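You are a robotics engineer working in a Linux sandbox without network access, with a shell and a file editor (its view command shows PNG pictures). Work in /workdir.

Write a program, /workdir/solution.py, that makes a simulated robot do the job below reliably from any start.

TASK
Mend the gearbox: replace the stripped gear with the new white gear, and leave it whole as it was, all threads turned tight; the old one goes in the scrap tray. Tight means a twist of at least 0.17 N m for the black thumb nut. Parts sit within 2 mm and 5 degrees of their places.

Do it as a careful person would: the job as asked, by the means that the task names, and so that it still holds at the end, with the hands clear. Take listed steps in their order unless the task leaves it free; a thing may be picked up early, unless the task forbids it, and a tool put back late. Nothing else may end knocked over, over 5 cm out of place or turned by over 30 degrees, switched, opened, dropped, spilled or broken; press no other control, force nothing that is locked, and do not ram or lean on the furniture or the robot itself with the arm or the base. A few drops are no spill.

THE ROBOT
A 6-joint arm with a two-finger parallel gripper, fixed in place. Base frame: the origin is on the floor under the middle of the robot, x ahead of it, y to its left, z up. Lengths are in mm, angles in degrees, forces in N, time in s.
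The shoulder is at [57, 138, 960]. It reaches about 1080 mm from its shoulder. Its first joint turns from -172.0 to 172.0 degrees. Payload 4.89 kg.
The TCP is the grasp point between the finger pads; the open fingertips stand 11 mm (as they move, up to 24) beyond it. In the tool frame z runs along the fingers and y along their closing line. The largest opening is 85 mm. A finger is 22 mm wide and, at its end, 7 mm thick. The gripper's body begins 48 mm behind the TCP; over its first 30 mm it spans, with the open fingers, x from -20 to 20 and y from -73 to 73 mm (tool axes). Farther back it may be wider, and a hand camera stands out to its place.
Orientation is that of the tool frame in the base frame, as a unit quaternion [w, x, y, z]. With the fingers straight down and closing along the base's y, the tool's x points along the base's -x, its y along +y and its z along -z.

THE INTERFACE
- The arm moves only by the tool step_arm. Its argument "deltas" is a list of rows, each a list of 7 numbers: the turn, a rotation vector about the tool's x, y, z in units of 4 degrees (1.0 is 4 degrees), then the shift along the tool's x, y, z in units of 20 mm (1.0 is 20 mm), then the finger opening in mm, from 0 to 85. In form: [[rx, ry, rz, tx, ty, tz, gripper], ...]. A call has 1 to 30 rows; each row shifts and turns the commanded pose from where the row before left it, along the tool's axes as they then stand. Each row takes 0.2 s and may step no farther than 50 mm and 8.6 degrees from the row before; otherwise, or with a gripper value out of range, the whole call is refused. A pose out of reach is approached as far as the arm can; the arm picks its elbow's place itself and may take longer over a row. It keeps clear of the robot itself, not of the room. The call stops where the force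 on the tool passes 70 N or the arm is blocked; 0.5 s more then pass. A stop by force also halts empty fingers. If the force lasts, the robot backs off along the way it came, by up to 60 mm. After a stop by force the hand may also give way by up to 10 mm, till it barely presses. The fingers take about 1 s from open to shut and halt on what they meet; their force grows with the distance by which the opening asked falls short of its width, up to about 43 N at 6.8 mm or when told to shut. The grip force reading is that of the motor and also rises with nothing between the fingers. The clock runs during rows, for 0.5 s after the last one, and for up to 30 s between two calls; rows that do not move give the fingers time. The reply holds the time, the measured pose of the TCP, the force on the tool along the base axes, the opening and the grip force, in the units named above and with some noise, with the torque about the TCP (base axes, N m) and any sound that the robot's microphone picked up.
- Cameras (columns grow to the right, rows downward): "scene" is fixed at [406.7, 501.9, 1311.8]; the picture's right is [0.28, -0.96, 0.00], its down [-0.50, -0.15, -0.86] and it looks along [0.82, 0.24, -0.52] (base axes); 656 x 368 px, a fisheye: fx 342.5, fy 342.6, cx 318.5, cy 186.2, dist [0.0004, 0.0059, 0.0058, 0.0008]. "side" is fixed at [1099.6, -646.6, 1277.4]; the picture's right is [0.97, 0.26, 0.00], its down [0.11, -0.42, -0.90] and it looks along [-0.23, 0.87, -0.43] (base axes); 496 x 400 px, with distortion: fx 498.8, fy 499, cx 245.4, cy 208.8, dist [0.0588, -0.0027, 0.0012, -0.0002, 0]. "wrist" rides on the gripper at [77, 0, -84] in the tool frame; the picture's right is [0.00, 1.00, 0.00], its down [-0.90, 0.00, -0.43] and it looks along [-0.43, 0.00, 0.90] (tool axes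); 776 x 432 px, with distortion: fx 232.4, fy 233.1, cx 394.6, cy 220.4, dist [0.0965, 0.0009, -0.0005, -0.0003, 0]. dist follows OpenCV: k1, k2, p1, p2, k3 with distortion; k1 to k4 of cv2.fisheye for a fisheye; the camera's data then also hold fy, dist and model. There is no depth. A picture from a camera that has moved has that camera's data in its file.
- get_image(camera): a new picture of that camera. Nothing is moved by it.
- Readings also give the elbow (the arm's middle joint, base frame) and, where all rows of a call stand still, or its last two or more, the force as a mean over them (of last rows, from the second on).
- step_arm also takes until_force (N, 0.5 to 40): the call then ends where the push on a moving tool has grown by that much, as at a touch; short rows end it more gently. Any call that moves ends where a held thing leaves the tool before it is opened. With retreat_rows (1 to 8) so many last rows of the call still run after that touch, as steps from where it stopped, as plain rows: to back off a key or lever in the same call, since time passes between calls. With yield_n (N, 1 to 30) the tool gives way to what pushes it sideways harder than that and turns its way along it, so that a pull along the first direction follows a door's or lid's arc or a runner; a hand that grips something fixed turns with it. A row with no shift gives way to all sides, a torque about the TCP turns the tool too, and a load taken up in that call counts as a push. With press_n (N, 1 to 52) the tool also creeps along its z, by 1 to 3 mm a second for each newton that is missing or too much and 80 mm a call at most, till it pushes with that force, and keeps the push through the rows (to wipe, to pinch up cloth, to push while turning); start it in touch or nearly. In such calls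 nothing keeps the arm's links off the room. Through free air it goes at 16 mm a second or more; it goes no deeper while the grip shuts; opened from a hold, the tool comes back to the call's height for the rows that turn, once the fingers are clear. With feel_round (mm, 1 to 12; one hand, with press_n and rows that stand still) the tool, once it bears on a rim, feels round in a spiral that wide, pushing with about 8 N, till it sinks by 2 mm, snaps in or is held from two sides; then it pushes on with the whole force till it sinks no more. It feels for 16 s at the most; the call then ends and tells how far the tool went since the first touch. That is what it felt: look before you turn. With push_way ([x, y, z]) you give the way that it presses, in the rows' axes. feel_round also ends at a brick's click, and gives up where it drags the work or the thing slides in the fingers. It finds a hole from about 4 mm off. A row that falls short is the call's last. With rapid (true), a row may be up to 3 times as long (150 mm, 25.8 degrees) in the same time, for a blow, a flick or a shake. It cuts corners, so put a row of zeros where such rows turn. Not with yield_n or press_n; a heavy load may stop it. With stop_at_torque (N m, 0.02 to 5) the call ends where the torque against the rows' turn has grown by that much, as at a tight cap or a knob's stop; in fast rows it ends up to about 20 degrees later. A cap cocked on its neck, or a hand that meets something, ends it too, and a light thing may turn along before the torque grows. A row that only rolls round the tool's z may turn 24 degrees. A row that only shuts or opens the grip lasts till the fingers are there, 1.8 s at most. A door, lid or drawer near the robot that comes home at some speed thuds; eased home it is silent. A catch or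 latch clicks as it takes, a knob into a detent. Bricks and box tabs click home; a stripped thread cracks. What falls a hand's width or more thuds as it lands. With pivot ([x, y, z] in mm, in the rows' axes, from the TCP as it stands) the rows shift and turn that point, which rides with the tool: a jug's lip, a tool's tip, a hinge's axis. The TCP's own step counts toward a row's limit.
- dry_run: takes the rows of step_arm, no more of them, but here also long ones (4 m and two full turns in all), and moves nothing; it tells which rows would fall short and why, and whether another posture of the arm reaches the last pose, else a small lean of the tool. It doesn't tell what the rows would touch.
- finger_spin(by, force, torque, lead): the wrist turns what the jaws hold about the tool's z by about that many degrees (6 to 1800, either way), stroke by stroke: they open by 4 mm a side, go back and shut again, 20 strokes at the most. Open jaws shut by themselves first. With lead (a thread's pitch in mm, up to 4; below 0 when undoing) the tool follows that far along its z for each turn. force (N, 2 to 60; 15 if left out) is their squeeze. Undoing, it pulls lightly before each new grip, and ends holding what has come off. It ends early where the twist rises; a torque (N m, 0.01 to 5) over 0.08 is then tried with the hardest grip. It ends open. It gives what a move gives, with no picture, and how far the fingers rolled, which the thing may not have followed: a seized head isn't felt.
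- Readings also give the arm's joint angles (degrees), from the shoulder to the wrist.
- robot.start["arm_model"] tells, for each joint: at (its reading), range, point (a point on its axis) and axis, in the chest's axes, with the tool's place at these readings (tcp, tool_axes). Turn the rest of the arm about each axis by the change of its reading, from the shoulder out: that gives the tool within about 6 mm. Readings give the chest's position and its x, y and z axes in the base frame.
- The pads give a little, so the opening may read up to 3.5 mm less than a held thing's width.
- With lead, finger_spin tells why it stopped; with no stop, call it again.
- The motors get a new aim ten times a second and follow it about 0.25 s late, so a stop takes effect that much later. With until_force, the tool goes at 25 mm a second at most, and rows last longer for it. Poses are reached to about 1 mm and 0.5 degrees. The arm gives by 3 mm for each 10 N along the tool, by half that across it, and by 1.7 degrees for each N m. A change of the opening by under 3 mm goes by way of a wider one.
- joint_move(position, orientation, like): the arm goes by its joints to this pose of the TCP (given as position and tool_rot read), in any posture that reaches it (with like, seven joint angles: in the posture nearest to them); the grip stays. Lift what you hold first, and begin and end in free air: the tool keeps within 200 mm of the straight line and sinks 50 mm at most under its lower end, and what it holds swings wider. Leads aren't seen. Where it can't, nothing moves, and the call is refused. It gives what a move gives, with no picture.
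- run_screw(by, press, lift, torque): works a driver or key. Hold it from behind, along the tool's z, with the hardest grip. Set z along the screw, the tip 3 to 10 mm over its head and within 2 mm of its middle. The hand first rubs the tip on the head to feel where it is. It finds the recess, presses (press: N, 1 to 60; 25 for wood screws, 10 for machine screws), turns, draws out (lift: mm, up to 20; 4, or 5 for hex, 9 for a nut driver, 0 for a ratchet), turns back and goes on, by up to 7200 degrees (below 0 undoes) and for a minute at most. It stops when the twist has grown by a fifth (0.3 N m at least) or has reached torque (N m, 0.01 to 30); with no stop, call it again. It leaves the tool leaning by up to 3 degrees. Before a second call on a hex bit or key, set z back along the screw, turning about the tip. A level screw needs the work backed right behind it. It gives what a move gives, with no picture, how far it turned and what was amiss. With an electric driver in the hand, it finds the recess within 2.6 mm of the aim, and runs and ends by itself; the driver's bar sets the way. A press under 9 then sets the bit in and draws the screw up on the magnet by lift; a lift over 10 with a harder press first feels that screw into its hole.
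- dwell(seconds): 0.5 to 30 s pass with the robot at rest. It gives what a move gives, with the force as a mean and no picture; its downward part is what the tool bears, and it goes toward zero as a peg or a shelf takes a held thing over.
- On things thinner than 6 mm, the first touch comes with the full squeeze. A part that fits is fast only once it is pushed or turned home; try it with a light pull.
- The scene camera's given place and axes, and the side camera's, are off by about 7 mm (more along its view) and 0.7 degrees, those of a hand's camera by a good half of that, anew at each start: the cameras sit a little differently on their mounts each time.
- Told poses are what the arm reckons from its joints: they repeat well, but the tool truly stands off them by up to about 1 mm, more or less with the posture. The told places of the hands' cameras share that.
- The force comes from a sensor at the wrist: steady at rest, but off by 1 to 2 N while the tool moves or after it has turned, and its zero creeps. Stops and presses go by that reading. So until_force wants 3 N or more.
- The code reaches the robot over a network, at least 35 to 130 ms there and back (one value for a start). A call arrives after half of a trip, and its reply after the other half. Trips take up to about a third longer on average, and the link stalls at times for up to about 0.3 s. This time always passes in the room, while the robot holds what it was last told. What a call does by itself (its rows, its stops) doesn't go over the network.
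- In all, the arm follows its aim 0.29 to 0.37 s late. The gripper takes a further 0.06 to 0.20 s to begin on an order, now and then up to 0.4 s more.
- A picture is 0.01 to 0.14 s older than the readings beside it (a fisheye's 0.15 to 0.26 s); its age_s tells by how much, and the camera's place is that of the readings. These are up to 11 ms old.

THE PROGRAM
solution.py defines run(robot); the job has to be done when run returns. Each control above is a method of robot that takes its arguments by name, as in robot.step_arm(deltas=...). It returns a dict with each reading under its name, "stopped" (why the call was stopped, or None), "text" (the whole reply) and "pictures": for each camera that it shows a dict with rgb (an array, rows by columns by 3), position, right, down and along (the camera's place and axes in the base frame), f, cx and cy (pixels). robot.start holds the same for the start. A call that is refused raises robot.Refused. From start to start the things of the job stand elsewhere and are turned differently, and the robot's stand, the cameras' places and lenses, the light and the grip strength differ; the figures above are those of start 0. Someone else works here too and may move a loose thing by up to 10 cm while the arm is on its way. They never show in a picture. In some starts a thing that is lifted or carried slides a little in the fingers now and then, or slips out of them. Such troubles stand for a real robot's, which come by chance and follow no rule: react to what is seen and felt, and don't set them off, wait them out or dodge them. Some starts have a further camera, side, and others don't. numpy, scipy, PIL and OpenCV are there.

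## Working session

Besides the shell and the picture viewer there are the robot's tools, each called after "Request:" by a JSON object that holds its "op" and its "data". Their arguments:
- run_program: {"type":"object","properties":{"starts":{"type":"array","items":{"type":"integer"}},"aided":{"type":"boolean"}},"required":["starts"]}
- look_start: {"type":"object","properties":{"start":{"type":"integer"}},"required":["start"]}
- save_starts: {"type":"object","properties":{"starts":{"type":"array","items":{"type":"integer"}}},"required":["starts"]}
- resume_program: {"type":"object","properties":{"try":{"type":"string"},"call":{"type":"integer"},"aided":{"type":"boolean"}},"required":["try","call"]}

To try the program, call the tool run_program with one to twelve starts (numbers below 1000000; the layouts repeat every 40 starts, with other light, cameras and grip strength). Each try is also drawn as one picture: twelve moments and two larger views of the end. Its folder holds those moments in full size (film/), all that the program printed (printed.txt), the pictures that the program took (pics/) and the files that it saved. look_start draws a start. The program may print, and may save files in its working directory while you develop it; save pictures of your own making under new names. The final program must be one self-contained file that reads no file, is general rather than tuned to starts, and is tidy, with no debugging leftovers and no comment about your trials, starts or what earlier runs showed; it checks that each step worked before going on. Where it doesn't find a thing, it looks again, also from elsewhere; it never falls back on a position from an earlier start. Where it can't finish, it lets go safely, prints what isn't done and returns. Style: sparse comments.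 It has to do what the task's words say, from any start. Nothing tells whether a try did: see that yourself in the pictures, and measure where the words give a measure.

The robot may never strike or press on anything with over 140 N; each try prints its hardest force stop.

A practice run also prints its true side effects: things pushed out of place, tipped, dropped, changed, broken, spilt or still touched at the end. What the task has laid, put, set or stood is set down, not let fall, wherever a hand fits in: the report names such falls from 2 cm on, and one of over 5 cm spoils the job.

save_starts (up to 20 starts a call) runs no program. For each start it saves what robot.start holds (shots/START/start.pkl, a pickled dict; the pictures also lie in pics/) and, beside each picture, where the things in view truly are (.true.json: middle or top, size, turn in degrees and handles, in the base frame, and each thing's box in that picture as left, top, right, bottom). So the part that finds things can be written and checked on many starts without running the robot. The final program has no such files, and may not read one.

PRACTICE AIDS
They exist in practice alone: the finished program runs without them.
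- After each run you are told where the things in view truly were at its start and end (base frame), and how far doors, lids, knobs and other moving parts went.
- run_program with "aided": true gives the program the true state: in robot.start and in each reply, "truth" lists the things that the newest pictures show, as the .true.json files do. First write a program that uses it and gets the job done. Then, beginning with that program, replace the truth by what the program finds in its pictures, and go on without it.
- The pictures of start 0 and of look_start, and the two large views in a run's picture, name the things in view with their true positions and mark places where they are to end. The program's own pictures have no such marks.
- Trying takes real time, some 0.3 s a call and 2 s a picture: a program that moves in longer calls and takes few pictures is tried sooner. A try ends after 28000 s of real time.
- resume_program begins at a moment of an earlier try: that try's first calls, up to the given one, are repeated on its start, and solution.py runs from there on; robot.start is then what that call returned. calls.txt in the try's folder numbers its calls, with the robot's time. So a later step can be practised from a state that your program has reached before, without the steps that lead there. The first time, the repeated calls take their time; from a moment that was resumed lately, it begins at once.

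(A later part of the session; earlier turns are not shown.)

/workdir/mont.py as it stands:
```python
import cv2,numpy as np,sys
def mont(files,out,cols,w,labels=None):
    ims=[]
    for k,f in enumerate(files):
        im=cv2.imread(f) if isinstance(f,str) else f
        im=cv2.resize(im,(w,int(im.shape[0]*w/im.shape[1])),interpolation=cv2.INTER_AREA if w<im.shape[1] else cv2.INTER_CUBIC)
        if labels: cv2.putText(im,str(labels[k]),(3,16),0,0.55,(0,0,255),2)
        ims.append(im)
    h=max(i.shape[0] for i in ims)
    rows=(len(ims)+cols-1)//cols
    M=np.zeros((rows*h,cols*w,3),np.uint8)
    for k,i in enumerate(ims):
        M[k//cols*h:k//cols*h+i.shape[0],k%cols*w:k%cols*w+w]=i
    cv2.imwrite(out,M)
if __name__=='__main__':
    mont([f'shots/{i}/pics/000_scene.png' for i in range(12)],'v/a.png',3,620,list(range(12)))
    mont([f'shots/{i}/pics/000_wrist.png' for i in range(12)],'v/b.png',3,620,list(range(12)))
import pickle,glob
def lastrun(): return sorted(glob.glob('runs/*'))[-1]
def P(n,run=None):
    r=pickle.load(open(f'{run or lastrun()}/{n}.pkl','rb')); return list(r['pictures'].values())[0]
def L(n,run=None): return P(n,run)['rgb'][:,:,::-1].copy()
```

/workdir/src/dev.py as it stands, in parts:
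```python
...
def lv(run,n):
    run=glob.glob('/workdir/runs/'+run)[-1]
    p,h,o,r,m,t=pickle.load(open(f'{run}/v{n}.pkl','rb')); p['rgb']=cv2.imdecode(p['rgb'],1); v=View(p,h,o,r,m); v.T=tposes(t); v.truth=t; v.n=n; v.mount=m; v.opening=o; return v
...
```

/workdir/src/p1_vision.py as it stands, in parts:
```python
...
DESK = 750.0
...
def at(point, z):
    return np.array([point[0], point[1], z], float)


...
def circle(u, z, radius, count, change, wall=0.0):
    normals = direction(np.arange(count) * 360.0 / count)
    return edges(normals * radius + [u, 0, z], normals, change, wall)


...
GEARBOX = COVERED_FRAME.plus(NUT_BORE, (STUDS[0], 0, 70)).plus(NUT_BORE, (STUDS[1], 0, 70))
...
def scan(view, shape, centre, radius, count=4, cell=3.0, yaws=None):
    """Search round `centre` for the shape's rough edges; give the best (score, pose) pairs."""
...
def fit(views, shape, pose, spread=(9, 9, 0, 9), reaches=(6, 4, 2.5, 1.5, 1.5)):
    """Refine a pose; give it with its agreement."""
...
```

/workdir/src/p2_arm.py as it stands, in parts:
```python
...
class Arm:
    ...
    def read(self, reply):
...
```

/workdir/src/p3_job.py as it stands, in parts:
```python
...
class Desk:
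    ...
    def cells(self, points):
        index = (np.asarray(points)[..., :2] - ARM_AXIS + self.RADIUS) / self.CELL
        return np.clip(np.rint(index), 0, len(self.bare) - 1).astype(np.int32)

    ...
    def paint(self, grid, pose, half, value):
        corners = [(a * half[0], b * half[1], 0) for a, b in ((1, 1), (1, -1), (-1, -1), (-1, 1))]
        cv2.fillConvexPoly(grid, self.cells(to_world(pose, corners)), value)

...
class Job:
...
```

```bash
cd /workdir; d=runs/017_start20; awk '/STEP 10/,/STEP 11/' $d/log.txt | cut -c1-190 | head -120
```

```text
282 543 STEP 10
282 543 > transfer cover fit_part
282 543 > pick_up cover
282 543 > search cover f [412.45 774.56 750.2  347.02] 40
283 547       . go 14 (446.30 754.60 883.40) q6 83.90 F [-0.05, 0.56, 0.63] T [-0.07, 0.04, 0.0] o 42.50 0.00  
284 547   = fit (v284) S164 [412.45 774.56 752.   346.  ] -> ([412.34 775.23 752.   347.16] 0.93)
284 547   = search cover f [412.45 774.56 750.2  347.02] -> (v284 [412.34 775.23 752.   347.16])
285 549       . go 5 (411.90 775.20 869.40) q6 69.70 F [-0.5, 1.4, 1.4] T [-0.18, -0.08, 0.01] o 42.20 0.00  
286 553       . lower 16 (412.00 775.30 791.90) q6 69.70 F [0.5, 0.1, -0.5] T [-0.01, 0.07, 0.01] o 42.50 0.10  
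287 554       . settle 2 (412.10 775.40 792.10) q6 69.30 F [0.1, -0.5, -0.6] T [0.08, 0.03, 0.0] o 42.50 0.00  
288 554   = fit (v284 v288) S164 [412.34 775.23 752.   347.16] -> ([412.49 774.93 750.25 347.12] 0.94)
289 555       . settle 2 (412.60 774.60 792.00) q6 69.20 F [0.8, -0.8, -1.7] T [0.11, 0.12, 0.0] o 42.50 0.00  
290 556       . settle 2 (412.70 775.30 791.80) q6 69.20 F [0.5, -0.4, -0.7] T [0.05, 0.08, 0.01] o 42.50 0.10  
291 558       . settle 2 (412.70 775.20 791.80) q6 69.20 F [0.4, -0.9, -0.4] T [0.12, 0.07, 0.0] o 42.50 0.00  
292 560       . lower 6 (412.80 774.40 774.20) q6 69.20 F [0.4, 0.1, -0.7] T [-0.01, 0.05, 0.02] o 42.50 0.00  
293 561       . grip 1 (412.90 775.10 775.80) q6 69.20 F [1.35, 0.17, 1.8] T [-0.03, 0.19, 0.01] o 25.80 38.70  
294 561    TRUE gearbox cover (413.0, 775.0, 750.0, -13.0, 0)
294 561   = fit (v294) S164 [412.49 774.93 750.13 347.12] -> ([412.62 775.28 750.13 347.59] 1.00)
294 561   = measure_held cover v294 [412.49 774.93 750.13 347.12] -> ([412.62 775.28 750.13 347.59] 1.00)
295 563       . level 5 (412.10 774.80 883.70) q6 69.20 F [0.5, 0.9, 0.0] T [-0.11, 0.07, -0.01] o 25.80 39.20  
295 563 > fit_part cover
296 567       . go 14 (722.50 495.80 885.20) q6 -34.70 F [-0.01, 2.54, 0.79] T [-0.46, -0.14, 0.04] o 25.80 38.90  
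297 567    TRUE gearbox cover (723.0, 495.0, 854.0, 62.0, 0)
297 567   = fit (v297) S168 [705.37 461.76 750.   332.25] -> ([705.53 461.49 750.28 332.31] 1.00)
297 567   = track_frame -> v297
298 569       . go 8 (704.60 461.70 885.30) q6 53.80 F [0.2, 0.42, -0.63] T [-0.09, 0.01, -0.01] o 25.80 39.50  
299 569    TRUE gearbox cover (705.0, 461.0, 854.0, -28.0, 0)
299 569   = fit (v299) S164 [704.36 461.91 859.63 332.45] -> ([703.87 462.11 859.63 332.54] 0.48)
299 569   = measure_held cover v299 [704.36 461.91 859.63 332.45] -> ([703.87 462.11 859.63 332.54] 0.48)
299 569   = frame_stands v299 -> True
299 569   = bring_over cover -> 331.98
300 572       . lower 7 (704.90 461.70 854.10) q6 53.80 F [0.4, 0.2, -1.3] T [-0.03, 0.04, 0.0] o 25.80 39.00  
301 573       . settle 2 (705.10 461.70 854.10) q6 53.80 F [0.4, 0.1, -1.1] T [-0.02, 0.02, 0.0] o 25.80 38.90  
302 574       . settle 2 (705.90 461.40 853.80) q6 54.00 F [-0.5, 0.4, -0.6] T [-0.01, 0.01, 0.12] o 25.80 38.90  
303 575       . settle 2 (705.90 461.30 853.80) q6 54.00 F [-0.3, 0.1, -0.3] T [0.01, 0.02, 0.14] o 25.80 38.70  
304 578       . lower 9 (706.00 461.40 848.10) q6 54.00 F [0.1, -0.7, 0.9] T [0.13, 0.02, 0.12] o 25.80 39.20 row 9: the force on the tool changed by as much a 
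305 579       . level 1 (705.90 461.50 854.40) q6 54.00 F [-0.3, 0.7, -1.7] T [-0.05, -0.06, 0.07] o 25.80 38.10  
306 580       . settle 2 (706.20 461.20 854.70) q6 54.00 F [-1.6, 1.9, -0.8] T [0.1, -0.03, 0.09] o 25.80 39.30  
307 581       . settle 2 (706.00 461.00 854.50) q6 53.90 F [-2.6, 2.6, -1.3] T [0.06, 0.12, 0.03] o 25.80 38.80  
308 582       . settle 2 (706.10 461.00 854.50) q6 53.80 F [-2.3, 2.9, -1.1] T [0.09, 0.05, 0.03] o 25.80 38.90  
309 585       . lower 9 (706.20 461.10 850.80) q6 53.80 F [-2.8, 1.0, 0.7] T [0.06, 0.12, 0.06] o 25.80 38.90 row 8: the force on the tool changed by as much a 
310 586       . level 1 (706.10 460.90 853.60) q6 53.70 F [-2.3, 2.6, -1.5] T [0.11, 0.05, 0.11] o 25.80 39.30  
311 587       . settle 2 (706.20 461.00 853.80) q6 53.80 F [-3.0, 0.8, -1.6] T [0.12, 0.04, 0.07] o 25.80 38.70  
312 588       . settle 2 (706.40 460.80 855.00) q6 53.70 F [0.0, 0.5, -0.2] T [-0.05, 0.01, 0.0] o 25.80 39.10  
313 589       . settle 2 (705.00 461.40 855.10) q6 53.70 F [0.9, 0.1, -0.3] T [0.01, 0.01, 0.01] o 25.80 39.20  
314 592       . lower 9 (705.20 461.20 850.00) q6 53.70 F [1.4, 0.8, 0.0] T [-0.08, -0.01, 0.03] o 25.80 38.50 row 8: the force on the tool changed by as much a 
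315 593       . level 1 (704.90 461.20 854.70) q6 53.80 F [2.8, -0.8, -1.2] T [0.07, -0.04, 0.01] o 25.80 38.90  
316 594       . settle 2 (705.60 462.40 855.30) q6 53.80 F [0.2, -1.8, 0.4] T [0.06, -0.17, 0.0] o 25.80 38.80  
317 595       . settle 2 (705.60 462.40 855.10) q6 53.80 F [-0.5, -0.3, 0.7] T [-0.01, -0.14, 0.0] o 25.80 38.90  
318 596       . settle 2 (706.30 461.90 855.00) q6 53.70 F [-1.8, -1.6, -0.2] T [0.06, -0.09, 0.02] o 25.80 38.90  
319 599       . lower 9 (706.20 461.90 848.10) q6 53.70 F [-1.0, -1.7, 1.9] T [-0.19, 0.11, 0.01] o 25.80 38.30  
319 599 > push_home cover [705.53 461.49 817.  ] 331.98
320 600       . lower 7 (706.20 461.80 848.00) q6 53.70 F [0.2, -1.1, 0.8] T [0.08, 0.04, 0.0] o 25.80 38.40 row 4: the force on the tool changed by as much a 
321 601       . push_home 2 (706.10 461.90 849.30) q6 53.70 F [-1.0, -3.6, -0.8] T [0.1, 0.05, 0.01] o 25.80 38.50  
322 603       . lower 10 (706.40 461.80 848.30) q6 53.70 F [0.7, -0.3, -0.6] T [-0.05, 0.14, 0.0] o 25.80 38.90 row 6: the force on the tool changed by as much a 
323 604       . push_home 2 (705.80 461.80 850.00) q6 54.00 F [0.3, -0.1, -2.0] T [-0.19, 0.17, 0.11] o 25.80 38.70  
324 606       . lower 10 (706.00 461.80 848.20) q6 54.00 F [-0.7, -1.1, 0.4] T [0.0, -0.08, 0.1] o 25.80 38.60 row 5: the force on the tool changed by as much a 
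325 607       . push_home 2 (706.10 461.80 849.90) q6 53.60 F [-2.3, -1.7, -0.5] T [-0.07, 0.0, -0.1] o 25.80 38.60  
326 609       . lower 10 (706.30 461.80 848.30) q6 53.70 F [-0.7, -1.1, -0.1] T [0.04, -0.03, -0.03] o 25.80 38.30 row 6: the force on the tool changed by as much a 
327 610       . push_home 2 (705.90 461.60 850.40) q6 54.00 F [-1.0, -1.0, 0.2] T [-0.06, -0.04, 0.12] o 25.80 39.00  
328 612       . lower 10 (706.30 461.60 848.10) q6 53.90 F [-0.3, -0.6, -0.5] T [0.01, 0.01, 0.01] o 25.80 39.30 row 5: the force on the tool changed by as much a 
329 613       . push_home 2 (706.10 461.90 849.60) q6 53.80 F [-1.2, -2.6, -2.2] T [-0.06, -0.02, 0.06] o 25.80 38.20  
330 614       . lower 10 (705.90 461.80 848.20) q6 53.80 F [-0.2, -0.4, 0.4] T [-0.03, -0.01, 0.02] o 25.80 38.80 row 5: the force on the tool changed by as much a 
331 616       . push_home 2 (706.30 461.70 849.50) q6 53.60 F [-1.2, -0.3, -1.6] T [0.02, 0.32, -0.08] o 25.80 38.90  
332 618       . lower 10 (706.40 461.60 848.00) q6 53.60 F [-0.6, 0.1, -0.2] T [-0.05, -0.02, 0.0] o 25.80 38.40 row 6: the force on the tool changed by as much a 
333 619       . push_home 2 (706.00 461.60 849.80) q6 53.80 F [-1.2, 0.1, -0.8] T [-0.07, -0.13, 0.0] o 25.80 39.20  
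334 620       . lower 10 (706.10 461.60 848.10) q6 53.70 F [0.1, -0.4, 0.9] T [0.0, -0.04, -0.01] o 25.80 38.70 row 6: the force on the tool changed by as much a 
335 622       . push_home 2 (706.10 461.70 850.10) q6 53.80 F [0.0, 0.0, -0.9] T [0.01, 0.01, 0.0] o 25.80 38.60  
336 624       . lower 10 (706.20 461.80 848.20) q6 53.70 F [0.0, 0.6, 1.2] T [-0.08, -0.04, -0.02] o 25.80 39.10 row 6: the force on the tool changed by as much a 
337 625       . push_home 2 (706.10 461.50 850.10) q6 54.20 F [-0.4, -1.0, -0.7] T [0.0, 0.01, 0.09] o 25.80 38.20  
338 626       . lower 10 (706.30 461.70 848.00) q6 54.10 F [-0.5, -0.2, 0.8] T [-0.08, 0.14, 0.09] o 25.80 38.90 row 6: the force on the tool changed by as much a 
339 628       . push_home 2 (705.80 461.90 849.60) q6 53.70 F [-1.6, -2.5, -0.9] T [-0.12, -0.03, -0.09] o 25.80 39.30  
340 629       . lower 10 (706.30 461.80 848.20) q6 53.60 F [0.3, -1.7, 0.0] T [0.1, 0.2, -0.09] o 25.80 38.40 row 6: the force on the tool changed by as much a 
341 631       . push_home 2 (706.10 461.70 849.50) q6 53.90 F [-0.8, -2.0, -0.8] T [-0.18, 0.06, 0.15] o 25.80 38.80  
342 632       . lower 10 (706.10 461.60 848.20) q6 53.90 F [-0.6, -0.1, 0.5] T [-0.12, 0.02, 0.11] o 25.80 38.50 row 6: the force on the tool changed by as much a 
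342 632   = push_home cover [705.53 461.49 817.  ] 331.98 -> False
343 635       . level 7 (706.80 462.20 885.60) q6 54.40 F [-0.8, 0.1, -0.6] T [-0.01, -0.11, 0.0] o 25.80 38.80  
343 635 !! Askew @fit_part:1126 (cover)
343 635 > park cover
343 635   = parking_place cover False -> [399.53 773.49 750.   362.31]
344 639       . go 15 (401.10 774.80 884.00) q6 55.10 F [-0.54, 0.82, -0.14] T [-0.05, -0.03, 0.01] o 25.80 39.10  
345 644       . lower 21 (400.90 774.90 782.40) q6 55.10 F [0.0, 0.8, 0.2] T [-0.1, 0.0, 0.01] o 25.80 38.90  
346 645       . lower 17 (401.10 775.10 781.60) q6 55.10 F [-0.6, -0.4, -0.8] T [0.07, -0.17, -0.01] o 25.80 38.40 row 5: the force on the tool changed by as much a 
347 647       . level 5 (400.90 774.50 885.50) q6 55.10 F [-0.6, -0.5, -2.3] T [0.07, -0.08, -0.01] o 25.80 38.50  
347 647   = set_down cover 750.00 5 -> False
347 647   = parking_place cover False -> [333.53 797.49 750.   287.31]
348 650       . go 8 (333.00 797.00 885.80) q6 134.50 F [-0.33, -1.59, -3.08] T [0.26, 0.05, -0.05] o 25.80 38.30  
349 655       . lower 21 (332.80 797.30 783.90) q6 134.70 F [0.0, 0.0, 0.0] T [-0.01, 0.0, 0.0] o 25.80 38.90  
350 657       . lower 17 (332.80 797.20 781.40) q6 134.70 F [-1.1, -0.5, 0.9] T [0.01, -0.15, -0.01] o 25.80 38.90 row 6: the force on the tool changed by as much a 
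351 658       . grip 1 (332.80 797.20 781.50) q6 134.70 F [-1.25, -0.38, -0.11] T [0.04, -0.16, 0.0] o 40.10 0.10  
352 660       . level 5 (332.80 797.10 885.80) q6 134.70 F [-0.3, 0.3, 0.1] T [-0.04, -0.04, -0.01] o 40.10 0.00  
352 660   = set_down cover 750.00 15 -> True
352 660   = park cover -> True
352 660 > pick_up cover
352 660 > search cover f [332.74 797.63 755.73 287.58] 40
353 661       . go 4 (352.80 762.90 885.50) q6 119.30 F [-0.15, -0.32, -0.17] T [-0.03, 0.01, -0.02] o 42.20 0.00  
354 661    TRUE gearbox cover (333.0, 797.0, 750.0, -73.0, 0)
354 661   = fit (v354) S164 [332.74 797.63 752.   288.  ] -> ([332.45 797.66 752.   287.44] 0.85)
354 661   = search cover f [332.74 797.63 755.73 287.58] -> (v354 [332.45 797.66 752.   287.44])
355 663       . go 4 (333.00 798.00 871.90) q6 134.40 F [-0.8, 0.5, 0.4] T [-0.05, -0.11, -0.01] o 42.20 0.00  
356 667       . lower 16 (332.30 798.30 794.60) q6 134.40 F [0.7, -0.7, -0.6] T [0.1, 0.1, 0.01] o 42.20 0.10  
357 668       . settle 2 (332.10 797.40 794.30) q6 134.40 F [1.3, 0.2, -0.8] T [-0.03, 0.19, 0.01] o 42.20 0.00  
358 670       . settle 2 (333.00 797.20 794.50) q6 134.50 F [1.2, -0.3, -1.2] T [0.05, 0.16, 0.0] o 42.20 0.00  
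359 671       . settle 2 (332.20 798.30 794.50) q6 134.90 F [0.8, -0.9, -0.2] T [0.14, 0.11, -0.01] o 42.20 0.20  
360 671   = fit (v354 v360) S164 [332.45 797.66 752.   287.44] -> ([332.55 797.73 749.94 287.38] 0.98)
361 672       . settle 2 (332.60 797.70 794.40) q6 134.30 F [0.1, 0.0, -0.8] T [0.0, 0.01, 0.01] o 42.20 0.10  
362 674       . lower 7 (332.70 797.80 776.20) q6 134.30 F [1.1, -0.2, -0.2] T [0.04, 0.15, 0.01] o 42.20 0.00  
363 676       . grip 1 (332.60 797.80 776.40) q6 134.40 F [0.75, -0.07, -0.07] T [0.07, 0.07, 0.03] o 25.80 38.50  
364 676   = fit (v364) S164 [332.55 797.73 749.97 287.38] -> ([332.51 797.45 749.97 287.46] 0.96)
364 676   = measure_held cover v364 [332.55 797.73 749.97 287.38] -> ([332.51 797.45 749.97 287.46] 0.96)
365 678       . level 5 (333.10 797.30 885.80) q6 134.40 F [0.9, -0.1, -0.7] T [0.01, 0.12, -0.02] o 25.80 38.60  
365 678 > fit_part cover
366 682       . go 18 (724.40 496.60 885.00) q6 -34.90 F [-0.46, 2.82, 2.09] T [-0.43, -0.18, 0.07] o 25.80 38.70  
367 682    TRUE gearbox cover (725.0, 496.0, 858.0, 62.0, 1)
367 682   = fit (v367) S168 [705.53 461.49 750.   332.31] -> ([705.67 461.81 750.58 332.25] 1.00)
367 682   = track_frame -> v367
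368 685       . go 8 (706.80 462.90 884.70) q6 53.10 F [0.36, 0.82, 0.49] T [-0.07, 0.02, 0.03] o 25.80 39.00  
369 685    TRUE gearbox cover (707.0, 462.0, 858.0, -27.0, 0)
369 685   = fit (v369) S164 [706.96 462.75 858.27 332.6 ] -> ([706.85 463.01 858.27 332.64] 0.88)
369 685   = measure_held cover v369 [706.96 462.75 858.27 332.6 ] -> ([706.85 463.01 858.27 332.64] 0.88)
```

```bash
cd /workdir; for p in cover nut gear; do echo $p; grep -h "= measure_held.*$p" runs/01[4-7]*/log.txt | sed -E 's/.* ([0-9.]+)\)$/\1/' | sort -n | tr '\n' ' '; echo; done; for s in 27 19 22 25; do echo == $s; grep -E "Askew|measure_held|Lost" -B0 runs/017_start$s/log.txt | grep -B2 -A1 -E "!!" | cut -c1-170; done
```

```text
cover
0.48 0.59 0.66 0.78 0.78 0.81 0.84 0.84 0.87 0.87 0.88 0.88 0.88 0.88 0.88 0.89 0.90 0.90 0.91 0.91 0.91 0.91 0.92 0.92 0.92 0.92 0.93 0.93 0.93 0.94 0.95 0.95 0.96 0.96 0.96 0.98 0.98 0.99 0.99 0.99 0.99 0.99 1.00 1.00 1.00 1.00 1.00 
nut
0.54 0.71 0.75 0.75 0.75 0.79 0.83 0.83 0.83 0.88 0.88 0.88 0.88 0.88 0.88 0.88 0.88 0.92 0.92 0.92 0.92 0.92 0.92 0.92 0.92 0.92 0.96 0.96 0.96 0.96 0.96 0.96 0.96 0.96 0.96 0.96 0.96 0.96 0.96 0.96 1.00 1.00 1.00 1.00 1.00 1.00 1.00 1.00 1.00 1.00 1.00 1.00 1.00 1.00 1.00 1.00 1.00 1.00 1.00 1.00 1.00 1.00 1.00 1.00 1.00 1.00 1.00 1.00 1.00 1.00 1.00 1.00 1.00 1.00 1.00 1.00 1.00 1.00 1.00 1.00 1.00 1.00 1.00 1.00 1.00 1.00 1.00 1.00 1.00 1.00 
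gear
0.42 0.54 0.56 0.60 0.75 0.75 0.75 0.79 0.79 0.83 0.83 0.88 0.88 0.92 0.92 0.92 0.92 0.92 0.96 0.96 0.96 0.96 1.00 1.00 1.00 1.00 1.00 1.00 1.00 1.00 1.00 1.00 1.00 1.00 1.00 1.00 1.00 1.00 1.00 1.00 1.00 1.00 1.00 1.00 1.00 1.00 1.00 1.00 1.00 1.00 1.00 1.00 1.00 1.00 1.00 1.00 1.00 1.00 1.00 1.00 1.00 1.00 1.00 1.00 1.00 1.00 1.00 1.00 1.00 1.00 1.00 1.00 1.00 1.00 1.00 1.00 1.00 1.00 1.00 1.00 1.00 1.00 1.00 1.00 1.00 1.00 1.00 1.00 1.00 1.00 1.00 1.00 1.00 1.00 1.00 1.00 1.00 1.00 1.00 1.00 1.00 1.00 1.00 1.00 1.00 1.00 1.00 1.00 1.00 1.00 1.00 1.00 1.00 1.00 1.00 1.00 1.00 1.00 1.00 1.00 1.00 1.00 1.00 1.00 1.00 1.00 1.00 1.00 1.00 1.00 1.00 1.00 1.00 
== 27
266 467   = measure_held green gear v266 [613.34 397.71 854.36  12.81] -> ([613.05 398.01 854.36  12.81] 1.00)
--
290 504 !! Lost @pick_up:1028 (cover)
--
--
313 534   = measure_held cover v313 [570.11 411.15 859.77 342.53] -> ([569.99 411.16 859.77 342.72] 0.59)
--
341 574 !! Askew @fit_part:1126 (cover)
--
== 19
--
311 567   = measure_held right thumb nut v311 [ 662.31  286.41  858.92 -228.07] -> ([ 662.98  287.03  858.92 -228.07] 1.00)
311 567 !! Askew @bring_over:1094 (right thumb nut)
--
--
--
329 601   = measure_held right thumb nut v329 [ 662.7   287.36  858.64 -210.3 ] -> ([ 663.35  288.18  858.64 -210.3 ] 1.00)
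329 601 !! Askew @bring_over:1094 (right thumb nut)
--
== 22
--
211 398   = measure_held white gear v211 [713.77 455.75 845.35  24.67] -> ([712.27 457.21 845.35  24.67] 0.79)
211 398 !! Askew @bring_over:1094 (white gear)
--
== 25
--
214 389   = measure_held white gear v214 [654.85 506.14 842.98 -74.74] -> ([655.33 504.98 842.98 -74.74] 1.00)
214 389 !! Askew @bring_over:1094 (white gear)
--
```

```bash
cd /workdir; grep -E "^(30[5-9]|31[0-5]|32[4-9]|33[0-3]) " runs/017_start19/log.txt | grep -vE "TRUE (blue|green|strip|white|new|gearbox|scrap)" | cut -c1-170; echo; grep -E "^(20[5-9]|21[0-5]) " runs/017_start22/log.txt | grep -vE "TRUE (blue|green|strip|black|gearbox|scrap)" | cut -c1-170;  echo; grep -E "^(20[8-9]|21[0-8]) " runs/017_start25/log.txt | grep -vE "TRUE (blue|green|strip|black|gearbox|scrap)" | cut -c1-170
```

```text
305 560       . grip 1 (783.80 321.90 777.10) q6 -128.10 F [-0.45, 0.18, -0.52] T [-0.02, -0.12, -0.02] o 23.70 43.80  
306 560    TRUE black thumb nut (783.0, 322.0, 750.0, -151.0, 1)
306 560   = fit (v306) S24 [783.29 322.81 750.11  -6.34] -> ([783.2  322.78 750.11  -6.34] 1.00)
306 560   = measure_held right thumb nut v306 [783.29 322.01 750.11  -6.34] -> ([783.2  322.78 750.11  -6.34] 1.00)
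307 562       . level 5 (782.90 321.70 885.60) q6 -128.10 F [-0.8, -0.1, -0.1] T [0.0, -0.14, -0.02] o 23.70 44.20  
307 562 > fit_part right thumb nut
308 565       . go 11 (684.00 377.60 885.70) q6 10.10 F [-0.2, 3.48, -0.98] T [-0.48, -0.05, -0.01] o 23.70 44.20  
309 565    TRUE black thumb nut (685.0, 378.0, 859.0, 77.0, 1)
309 565   = fit (v309) S248 [647.88 370.83 750.   280.52] -> ([647.91 371.2  749.96 280.61] 0.95)
309 565   = track_frame -> v309
310 567       . go 8 (662.50 287.70 885.90) q6 93.30 F [-0.13, 5.94, -1.19] T [-0.97, 0.1, -0.01] o 23.70 43.90  
311 567    TRUE black thumb nut (537.0, 419.0, 750.0, -103.0, 0)
311 567    TRUE black thumb nut (662.0, 287.0, 859.0, -13.0, 1)
311 567   = fit (v311) S24 [ 663.11  286.81  858.92 -228.07] -> ([ 662.98  287.03  858.92 -228.07] 1.00)
311 567   = measure_held right thumb nut v311 [ 662.31  286.41  858.92 -228.07] -> ([ 662.98  287.03  858.92 -228.07] 1.00)
311 567 !! Askew @bring_over:1094 (right thumb nut)
311 567 > park right thumb nut
311 567   = parking_place right thumb nut False -> [783.56 329.66 750.   280.61]
312 570       . go 6 (782.20 329.40 886.10) q6 94.10 F [0.29, 6.42, -1.16] T [-0.83, 0.01, -0.02] o 23.70 43.80  
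313 574       . lower 21 (782.50 329.60 785.50) q6 94.10 F [0.1, 0.5, -0.2] T [-0.06, 0.03, 0.01] o 23.70 43.90  
314 577       . lower 17 (782.90 330.00 777.40) q6 94.10 F [0.6, 0.2, 0.1] T [-0.01, 0.03, 0.01] o 23.70 43.80 row 11: the force on the tool changed by as much  
315 579       . grip 1 (782.90 330.00 777.30) q6 94.10 F [0.53, 0.12, 0.18] T [-0.04, 0.07, 0.01] o 38.40 0.10  
324 594    TRUE black thumb nut (782.0, 329.0, 750.0, -13.0, 1)
324 594   = fit (v324) S24 [782.59 329.11 750.53  -1.42] -> ([782.81 329.39 750.53  -1.42] 1.00)
324 594   = measure_held right thumb nut v324 [782.99 329.11 750.53  -1.42] -> ([782.81 329.39 750.53  -1.42] 1.00)
325 596       . level 5 (782.80 328.90 885.40) q6 -114.70 F [0.4, 0.0, -0.1] T [0.01, 0.06, -0.03] o 23.70 43.60  
325 596 > fit_part right thumb nut
326 599       . go 10 (685.20 378.60 885.80) q6 10.00 F [0.41, 3.0, -0.89] T [-0.45, 0.08, 0.02] o 23.70 44.10  
327 599    TRUE black thumb nut (685.0, 379.0, 859.0, -131.0, 0)
327 599   = fit (v327) S248 [647.91 371.2  750.   280.61] -> ([648.1  371.25 750.19 280.62] 0.95)
327 599   = track_frame -> v327
328 601       . go 8 (663.10 288.20 885.30) q6 93.50 F [0.51, 5.52, -1.47] T [-0.86, 0.16, -0.01] o 23.70 44.00  
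329 601    TRUE black thumb nut (537.0, 419.0, 750.0, -103.0, 0)
329 601    TRUE black thumb nut (663.0, 288.0, 858.0, 139.0, 0)
329 601   = fit (v329) S24 [ 663.5   288.16  858.64 -210.3 ] -> ([ 663.35  288.18  858.64 -210.3 ] 1.00)
329 601   = measure_held right thumb nut v329 [ 662.7   287.36  858.64 -210.3 ] -> ([ 663.35  288.18  858.64 -210.3 ] 1.00)
329 601 !! Askew @bring_over:1094 (right thumb nut)
329 601 > park right thumb nut
329 601   = parking_place right thumb nut False -> [783.77 329.71 750.   280.62]
330 603       . go 6 (783.00 329.50 885.10) q6 94.30 F [0.96, 5.75, -1.23] T [-0.8, 0.06, 0.0] o 23.70 44.00  
331 608       . lower 21 (784.00 329.70 784.20) q6 94.30 F [0.5, 0.3, -0.1] T [-0.07, 0.07, 0.03] o 23.70 43.70  
332 611       . lower 17 (783.80 329.60 776.90) q6 94.30 F [-0.4, -0.1, 0.6] T [0.01, -0.08, 0.0] o 23.70 43.60 row 10: the force on the tool changed by as much  
333 612       . grip 1 (783.70 329.60 776.80) q6 94.30 F [-0.43, -0.04, 0.38] T [-0.01, -0.06, 0.01] o 38.40 0.20  

205 391       . grip 1 (453.50 654.30 794.40) q6 123.40 F [-0.18, -0.22, 0.58] T [0.03, -0.04, 0.0] o 13.10 41.50  
206 391    TRUE white gear (454.0, 653.0, 754.0, -1.0, 0)
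206 391   = fit (v206) S24 [453.67 653.5  754.24  -0.25] -> ([453.9  653.36 754.24  -0.25] 1.00)
206 391   = measure_held white gear v206 [454.07 653.5  754.24  -0.25] -> ([453.9  653.36 754.24  -0.25] 1.00)
207 392       . level 4 (453.30 654.10 884.20) q6 123.40 F [-0.3, -0.1, -0.4] T [-0.03, -0.05, -0.01] o 13.10 42.00  
207 392 > fit_part white gear
208 396       . go 15 (756.80 463.30 885.20) q6 -15.00 F [-5.76, 3.28, -4.66] T [-0.36, -0.78, 0.11] o 12.70 42.30  
209 396    TRUE white gear (758.0, 464.0, 842.0, 107.0, 0)
209 396   = fit (v209) S168 [726.46 438.7  750.   309.95] -> ([726.45 438.49 750.65 309.95] 1.00)
209 396   = track_frame -> v209
210 398       . go 8 (712.70 456.60 885.50) q6 75.10 F [-1.19, 0.59, -1.29] T [-0.07, -0.15, 0.01] o 12.70 41.80  
211 398    TRUE white gear (713.0, 456.0, 843.0, 18.0, 0)
211 398   = fit (v211) S24 [712.17 457.75 845.35  24.67] -> ([712.27 457.21 845.35  24.67] 0.79)
211 398   = measure_held white gear v211 [713.77 455.75 845.35  24.67] -> ([712.27 457.21 845.35  24.67] 0.79)
211 398 !! Askew @bring_over:1094 (white gear)
211 398 > park white gear
211 398   = parking_place white gear False -> [435.59 762.24 750.   309.95]
212 402       . go 14 (438.20 764.40 884.30) q6 105.00 F [-1.37, 0.65, -1.1] T [-0.01, -0.15, 0.02] o 12.70 42.10  
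213 406       . lower 18 (438.30 764.00 796.00) q6 105.00 F [-0.1, 0.3, -0.1] T [-0.04, -0.03, -0.01] o 12.70 41.50  
214 408       . lower 17 (438.40 764.10 792.50) q6 105.00 F [-0.2, 0.0, 0.3] T [-0.03, -0.01, 0.02] o 12.70 42.20 row 6: the force on the tool changed by as much a 
215 410       . grip 1 (438.40 764.10 792.40) q6 105.00 F [0.04, 0.14, 0.14] T [-0.02, -0.01, 0.01] o 27.90 0.10  

208 383       . grip 1 (508.50 605.60 797.70) q6 48.20 F [0.06, -0.32, 0.56] T [0.04, -0.02, 0.01] o 14.00 44.10  
209 383    TRUE white gear (509.0, 606.0, 754.0, -6.0, 0)
209 383   = fit (v209) S24 [508.12 605.61 754.38  -5.79] -> ([507.74 605.75 754.38  -5.79] 0.42)
209 383   = measure_held white gear v209 [508.92 605.61 754.38  -5.79] -> ([507.74 605.75 754.38  -5.79] 0.42)
210 385       . level 4 (509.70 605.20 886.90) q6 48.20 F [0.7, 0.2, -0.2] T [-0.03, 0.11, -0.01] o 14.00 43.80  
210 385 > fit_part white gear
211 387       . go 9 (698.10 492.60 886.30) q6 13.00 F [1.11, -0.94, -0.33] T [0.08, 0.14, -0.02] o 14.00 44.40  
212 387    TRUE white gear (699.0, 493.0, 843.0, 9.0, 0)
212 387   = fit (v212) S168 [661.12 482.74 750.   285.2 ] -> ([661.02 482.62 750.35 285.15] 0.94)
212 387   = track_frame -> v212
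213 389       . go 8 (655.20 505.30 886.30) q6 104.40 F [-1.7, 3.57, 0.67] T [-0.45, -0.3, 0.07] o 14.00 44.20  
214 389    TRUE white gear (655.0, 505.0, 842.0, -80.0, 0)
214 389   = fit (v214) S24 [655.25 504.94 842.98 -74.74] -> ([655.33 504.98 842.98 -74.74] 1.00)
214 389   = measure_held white gear v214 [654.85 506.14 842.98 -74.74] -> ([655.33 504.98 842.98 -74.74] 1.00)
214 389 !! Askew @bring_over:1094 (white gear)
214 389 > park white gear
214 389   = parking_place white gear False -> [372.97 732.96 750.   285.15]
215 393       . go 13 (373.60 733.30 887.40) q6 132.00 F [-1.69, 4.14, 1.2] T [-0.45, -0.19, 0.09] o 14.00 43.40  
216 397       . lower 17 (373.40 733.30 802.90) q6 132.00 F [-0.5, -0.2, -0.3] T [0.01, -0.08, 0.0] o 14.00 43.40  
217 400       . lower 17 (373.70 733.50 793.70) q6 132.00 F [-0.3, 0.2, 0.5] T [0.0, -0.06, 0.01] o 14.00 43.10 row 12: the force on the tool changed by as much  
218 401       . grip 1 (373.70 733.40 793.70) q6 132.00 F [-0.26, 0.33, 0.3] T [0.01, -0.07, 0.01] o 27.60 0.10  
```

```bash
cd /workdir; cut -c1-170 runs/017_start26/log.txt | grep -v TRUE | head -50; cat > /tmp/t.py <<'E'
exec(open('/workdir/src/dev.py').read())
for n in (10,):
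    v=lv('017_start26',n); T=v.T['gearbox frame']; print(T)
    for dz in (-8,0,4,8,12):
        t0=time.time()
        for r,p in scan(v,GEARBOX,at(T,DESK+dz),120,2):
            print(dz,round(r,2),p,fit([v],GEARBOX,p,(9,9,2,9)),fit([v],GEARBOX,p,(9,9,9,9),(9,6,4,2.5,1.5,1.5)))
        print(time.time()-t0)
E
python /tmp/t.py
```

```text
0 0 STEP 0
1 4       . go 14 (462.90 644.40 1047.20) q6 -10.00 F [0.78, 0.84, 2.85] T [-0.08, 0.02, 0.0] o 85.10 0.00  
2 4   = fit (v2) S280 [672.9 485.4 750.  315. ] -> ([666.36 486.41 760.48 316.75] 0.90)
3 7       . go 7 (622.40 582.10 1047.10) q6 -9.70 F [0.68, 0.38, 2.32] T [-0.02, -0.02, -0.01] o 85.10 0.00  
4 7   = fit (v4) S280 [667.4 486.1 750.  318. ] -> ([665.46 487.12 759.88 316.63] 0.97)
4 7   = fit (v4) S48 [796.4 282.1 750.   35. ] -> ([795.96 277.57 750.    34.71] 0.68)
5 10       . go 8 (625.70 395.40 1047.20) q6 -11.10 F [0.52, -0.11, 1.38] T [-0.06, 0.03, -0.02] o 85.10 0.00  
6 10   = fit (v6) S280 [667.7 488.4 750.  315. ] -> ([666.22 487.19 758.32 317.02] 0.85)
6 10   = fit (v6) S48 [805.7 269.4 750.   35. ] -> ([806.29 269.42 750.    34.83] 1.00)
6 10   = fit (v6) S48 [796.7 281.4 750.   35. ] -> ([806.24 269.5  750.    34.73] 1.00)
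6 10   = fit (v6) S48 [886.7 680.4 750.   45. ] -> ([885.05 677.86 750.    44.47] 0.72)
6 10   = fit (v6) S48 [865.7 656.4 750.   45. ] -> ([861.27 654.08 750.    45.55] 0.58)
7 14       . go 8 (792.50 295.20 1046.80) q6 -9.70 F [0.37, 0.2, 1.42] T [-0.05, -0.05, 0.01] o 85.10 0.00  
8 14   = fit (v8) S280 [663.5 496.2 750.  318. ] -> ([664.79 489.02 755.52 316.57] 0.90)
8 14   = fit (v8) S48 [801.5 274.2 750.   35. ] -> ([798.79 272.56 750.    34.7 ] 0.97)
8 14   = fit (v8) S48 [780.5 262.2 750.   35. ] -> ([779.27 258.9  750.    34.38] 0.58)
8 14   = fit (v8) S48 [810.5 283.2 750.   35. ] -> ([807.94 278.83 750.    35.31] 0.75)
8 14   = fit (v8) S48 [792.5 265.2 750.   35. ] -> ([798.76 272.57 750.    34.73] 0.97)
8 14 > search gearbox spot_frame [665.46 487.12 750.   316.63] 40
9 18       . go 11 (693.30 515.00 886.10) q6 -15.40 F [0.38, 0.79, 1.97] T [0.0, 0.03, 0.01] o 85.10 0.00  
11 21       . go 7 (665.70 487.00 1047.20) q6 -9.90 F [-0.02, 0.11, 2.25] T [0.0, 0.04, -0.01] o 85.10 0.10  
12 21   = fit (v12) S280 [668.46 490.12 750.   318.  ] -> ([665.53 487.42 758.08 316.63] 0.90)
13 24       . go 7 (694.10 514.80 885.90) q6 -15.40 F [0.92, 0.78, 2.13] T [-0.09, 0.03, 0.01] o 85.10 0.10  
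15 26       . go 8 (595.60 486.30 1047.20) q6 -7.60 F [0.11, 0.18, 1.88] T [-0.1, 0.03, 0.0] o 85.10 0.00  
16 26   = fit (v16) S280 [668.46 487.12 750.   315.  ] -> ([665.75 487.05 758.9  316.7 ] 0.92)
17 30       . go 8 (700.40 506.60 886.10) q6 -1.30 F [0.6, 0.37, 1.04] T [-0.02, -0.01, 0.01] o 85.10 0.20  
19 32       . go 8 (665.40 416.30 1046.80) q6 -15.00 F [0.19, 0.32, 2.12] T [-0.1, 0.02, 0.0] o 85.10 0.10  
20 32   = fit (v20) S280 [668.46 490.12 750.   315.  ] -> ([666.27 487.16 758.26 316.75] 0.85)
21 36       . go 8 (694.30 514.80 885.90) q6 -15.20 F [0.61, 0.91, 2.01] T [-0.08, -0.01, 0.0] o 85.10 0.10  
23 39       . go 11 (462.70 643.90 1047.30) q6 -10.00 F [0.03, 0.64, 2.91] T [-0.06, 0.01, 0.01] o 85.10 0.10  
24 39   = fit (v24) S280 [672.7 484.9 750.  315. ] -> ([666.17 486.63 760.79 316.7 ] 0.92)
25 43       . go 11 (694.60 514.10 885.70) q6 -15.40 F [0.92, 0.64, 2.1] T [-0.13, 0.04, 0.01] o 85.10 0.00  
27 46       . go 8 (622.30 581.80 1047.00) q6 -9.50 F [0.06, 0.67, 2.45] T [-0.1, 0.01, 0.01] o 85.10 0.20  
28 46   = fit (v28) S280 [667.3 485.8 750.  315. ] -> ([665.65 487.07 759.68 316.6 ] 0.96)
29 49       . go 8 (694.00 515.40 886.40) q6 -15.40 F [0.89, 0.58, 2.1] T [-0.04, 0.02, 0.0] o 85.10 0.00  
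31 52       . go 9 (624.60 395.40 1047.30) q6 -11.30 F [-0.04, 0.35, 1.77] T [-0.11, 0.03, 0.0] o 85.10 0.00  
32 52   = fit (v32) S280 [666.6 491.4 750.  318. ] -> ([666.05 487.64 758.23 317.06] 0.89)
32 52   = fit (v32) S280 [657.6 482.4 750.  306. ] -> ([659.31 484.3  751.4  308.26] 0.52)
33 56       . go 9 (694.40 515.50 886.00) q6 -15.40 F [0.73, 0.86, 2.12] T [-0.07, 0.04, 0.0] o 85.10 0.10  
35 59       . go 11 (791.90 295.40 1047.00) q6 -9.90 F [0.28, 0.31, 1.27] T [-0.12, 0.05, -0.01] o 85.10 0.10  
36 59   = fit (v36) S280 [665.9 493.4 750.  318. ] -> ([664.52 489.18 755.42 316.61] 0.96)
37 63       . go 11 (692.90 517.20 886.30) q6 -15.00 F [0.63, 0.89, 2.07] T [-0.08, 0.04, 0.01] o 85.10 0.10  
39 67       . go 15 (749.70 120.90 1047.20) q6 -11.40 F [0.14, 0.08, 0.86] T [-0.07, 0.05, 0.0] o 85.10 0.10  
41 71       . go 9 (589.10 281.60 1047.30) q6 -13.00 F [0.08, 0.55, 1.36] T [0.0, 0.03, 0.01] o 85.10 0.00  
42 71   = fit (v42) S280 [670.1 494.6 750.  318. ] -> ([666.44 488.39 756.87 317.15] 0.94)
42 71   = fit (v42) S280 [661.1 485.6 750.  309. ] -> ([663.01 485.41 754.34 311.85] 0.60)
43 75       . go 11 (694.70 516.80 886.40) q6 -15.50 F [0.94, 1.2, 2.29] T [-0.14, 0.01, 0.0] o 85.10 0.10  
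45 77       . go 8 (739.40 457.70 1047.00) q6 -9.40 F [0.5, 0.35, 2.0] T [-0.05, 0.08, 0.0] o 85.10 0.10  
46 77   = fit (v46) S280 [667.4 487.7 750.  315. ] -> ([664.89 487.95 757.02 316.49] 0.92)
47 81       . go 8 (692.90 515.40 886.10) q6 -15.50 F [0.81, 0.95, 2.17] T [-0.06, 0.13, 0.01] o 85.10 0.10  
[666. 491. 750. -43.]
-8 0.56 [657. 491. 742. 315.] (array([659.48, 492.23, 742.52, 314.67]), 0.3333333333333333) (array([659.  , 492.65, 743.81, 314.7 ]), 0.3482587064676617)
-8 0.44 [645. 485. 742. 300.] (array([646.14, 485.31, 739.23, 299.58]), 0.18840579710144928) (array([647.7 , 485.14, 739.77, 301.15]), 0.16990291262135923)
0.257673978805542
0 0.61 [663. 488. 750. 315.] (array([662.22, 488.45, 753.72, 314.26]), 0.3811881188118812) (array([665.18, 488.35, 758.73, 316.62]), 0.9653465346534653)
0 0.44 [651. 482. 750. 303.] (array([652.47, 482.91, 747.94, 303.68]), 0.17307692307692307) (array([652.5 , 483.74, 746.44, 303.25]), 0.1875)
0.25839662551879883
4 0.67 [660. 488. 754. 315.] (array([661.81, 488.33, 753.64, 313.93]), 0.3910891089108911) (array([662.43, 488.11, 754.97, 314.34]), 0.37623762376237624)
4 0.47 [669. 497. 754. 324.] (array([669.39, 496.25, 755.95, 323.76]), 0.24864864864864866) (array([669.09, 493.8 , 758.85, 322.53]), 0.2849462365591398)
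0.25571751594543457
8 0.65 [663. 485. 758. 315.] (array([663.91, 486.98, 758.47, 315.02]), 0.48514851485148514) (array([665.16, 488.33, 758.71, 316.59]), 0.9603960396039604)
8 0.46 [672. 494. 758. 324.] (array([670.  , 492.76, 761.21, 323.12]), 0.2702702702702703) (array([669.64, 492.95, 760.67, 322.75]), 0.24324324324324326)
0.25655555725097656
12 0.65 [663. 485. 762. 315.] (array([664.3 , 486.81, 759.39, 315.29]), 0.5396039603960396) (array([665.18, 488.34, 758.74, 316.62]), 0.9603960396039604)
12 0.45 [672. 494. 762. 324.] (array([670.43, 492.78, 762.08, 323.02]), 0.24864864864864866) (array([670.02, 492.02, 762.34, 322.79]), 0.3027027027027027)
0.25432920455932617
```

```bash
cd /workdir; awk '/STEP 7/,0' runs/017_start18/log.txt | grep -v TRUE | cut -c1-170 | head -30; cat > /tmp/t.py <<'E'
exec(open('/workdir/src/dev.py').read())
class R: start=pickle.load(open('shots/0/start.pkl','rb'))
def load(run,k):
    j=Job(R); d,desk,parts=pickle.load(open(f'runs/{run}/state{k}.pkl','rb')); vars(j).update(d); vars(j.desk).update(desk)
    for p,q in zip(j.parts,parts): vars(p).update(q)
    return j
ims=[];labs=[]
for run in ('017_start18','017_start21','017_start20','017_start22','017_start19','017_start27'):
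    j=load(run,7)
    im=np.stack([j.desk.low*90,j.desk.bare*120,j.desk.bare*200],-1).astype(np.uint8)
    for p in j.parts:
        if p.pose is not None and not p.seated: j.desk.paint(im,p.pose,p.half,(255,255,255) if p is j.white else (0,255,0))
    j.desk.paint(im,j.frame,(108,40),(255,0,0)); j.desk.paint(im,j.tray,(55,55),(0,0,255))
    c=tuple(int(x) for x in j.desk.cells(np.array([60.,0])))
    for r in (450,870): cv2.circle(im,c,r//4,(255,255,0),1)
    ims.append(cv2.resize(im[250:551,270:551][::-1],None,fx=2,fy=2,interpolation=cv2.INTER_NEAREST)); labs.append(run)
mont(ims,'v/a.png',3,562,labs)
E
python /tmp/t.py; ls runs/017_start18 | grep -v pkl
```

```text
214 425 STEP 7
214 425 > transfer white gear fit_part
214 425 > pick_up white gear
214 425 > search white gear f [834.9  503.3  752.     0.71] 77.00
215 427       . go 8 (758.40 504.00 885.70) q6 -153.00 F [0.26, 0.52, -0.49] T [-0.08, 0.04, 0.05] o 30.10 0.00  
216 427   = search white gear f [834.9  503.3  752.     0.71] -> (v216 [837.9  498.9  752.     0.57])
216 427   = pinion_yaw v216 [837.9  498.9  752.     0.57] -> 60.57
217 430       . go 11 (835.50 497.40 871.40) q6 -8.50 F [0.1, -1.6, -0.1] T [0.22, 0.07, -0.05] o 30.10 0.00  
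218 434       . lower 13 (835.40 497.50 810.80) q6 -8.50 F [0.3, -0.1, -0.2] T [0.02, 0.04, 0.0] o 30.10 0.00  
219 435       . settle 2 (835.40 497.40 810.70) q6 -8.60 F [0.1, -0.1, -0.1] T [0.01, 0.01, -0.01] o 30.10 0.00  
220 436       . settle 2 (835.40 497.50 810.90) q6 -8.50 F [0.0, 0.5, 0.0] T [-0.06, -0.01, -0.01] o 30.10 0.10  
221 437       . settle 2 (834.60 496.60 810.40) q6 -8.60 F [0.0, 0.1, -0.5] T [-0.01, -0.03, 0.0] o 30.10 0.10  
222 437   = fit (v216 v222) S72 [837.9  498.9  752.    60.57] -> ([837.86 498.68 749.9   61.04] 0.78)
223 439       . settle 2 (835.40 496.70 810.80) q6 -8.60 F [-0.2, 0.3, -0.6] T [-0.02, -0.05, -0.02] o 30.10 0.20  
224 440       . settle 2 (835.20 496.70 810.80) q6 -8.60 F [0.1, 0.1, -0.2] T [0.01, 0.01, -0.01] o 30.10 0.10  
225 442       . lower 7 (834.90 496.70 791.90) q6 -8.60 F [-0.4, -0.1, 0.5] T [0.01, -0.05, 0.01] o 30.10 0.00  
226 444       . grip 1 (834.90 496.60 792.70) q6 -8.60 F [-0.38, -0.09, 0.31] T [-0.01, -0.07, -0.01] o 13.30 42.80  
227 444   = fit (v227) S24 [838.26 498.28 749.95  61.04] -> ([837.98 498.47 749.95  61.04] 1.00)
227 444   = measure_held white gear v227 [837.86 498.68 749.95  61.04] -> ([837.98 498.47 749.95  61.04] 1.00)
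228 445       . level 4 (835.10 496.60 885.60) q6 -8.50 F [-0.2, 0.1, 0.1] T [-0.02, -0.02, -0.01] o 13.30 43.00  
228 445 !! Askew @pick_up:1034 (white gear)
228 445 > park white gear
229 449       . go 14 (748.90 122.50 1047.20) q6 -11.00 F [-0.91, -0.89, 0.27] T [0.04, -0.04, -0.03] o 13.30 42.40  
231 451       . go 9 (589.50 282.70 1046.80) q6 -12.60 F [-0.73, 0.0, 0.01] T [0.06, -0.02, 0.0] o 13.30 42.50  
233 454       . go 9 (739.50 459.00 1046.50) q6 -9.30 F [-0.73, 0.11, 0.78] T [0.02, -0.06, 0.01] o 13.30 42.60  
235 457       . go 11 (429.20 474.40 1046.20) q6 -12.70 F [-0.72, 0.4, -0.2] T [-0.05, -0.01, 0.04] o 13.30 42.70  
237 460       . go 10 (385.50 732.50 1045.90) q6 -9.30 F [-0.43, 0.99, 0.15] T [-0.04, -0.1, 0.06] o 13.30 43.10  
239 462       . go 7 (236.50 658.30 1046.30) q6 -11.30 F [-0.69, 0.76, -0.63] T [-0.2, -0.07, 0.06] o 13.30 43.20  
241 468       . go 24 (749.00 122.80 1047.10) q6 -11.00 F [-0.5, -0.81, 0.24] T [0.05, -0.08, -0.02] o 13.30 42.90  
243 471       . go 9 (589.70 282.90 1046.90) q6 -12.80 F [-0.72, 0.04, -0.04] T [0.03, -0.07, -0.01] o 13.30 43.10  
calls.txt
film
film.png
log.txt
pics
printed.txt
solution.py
```

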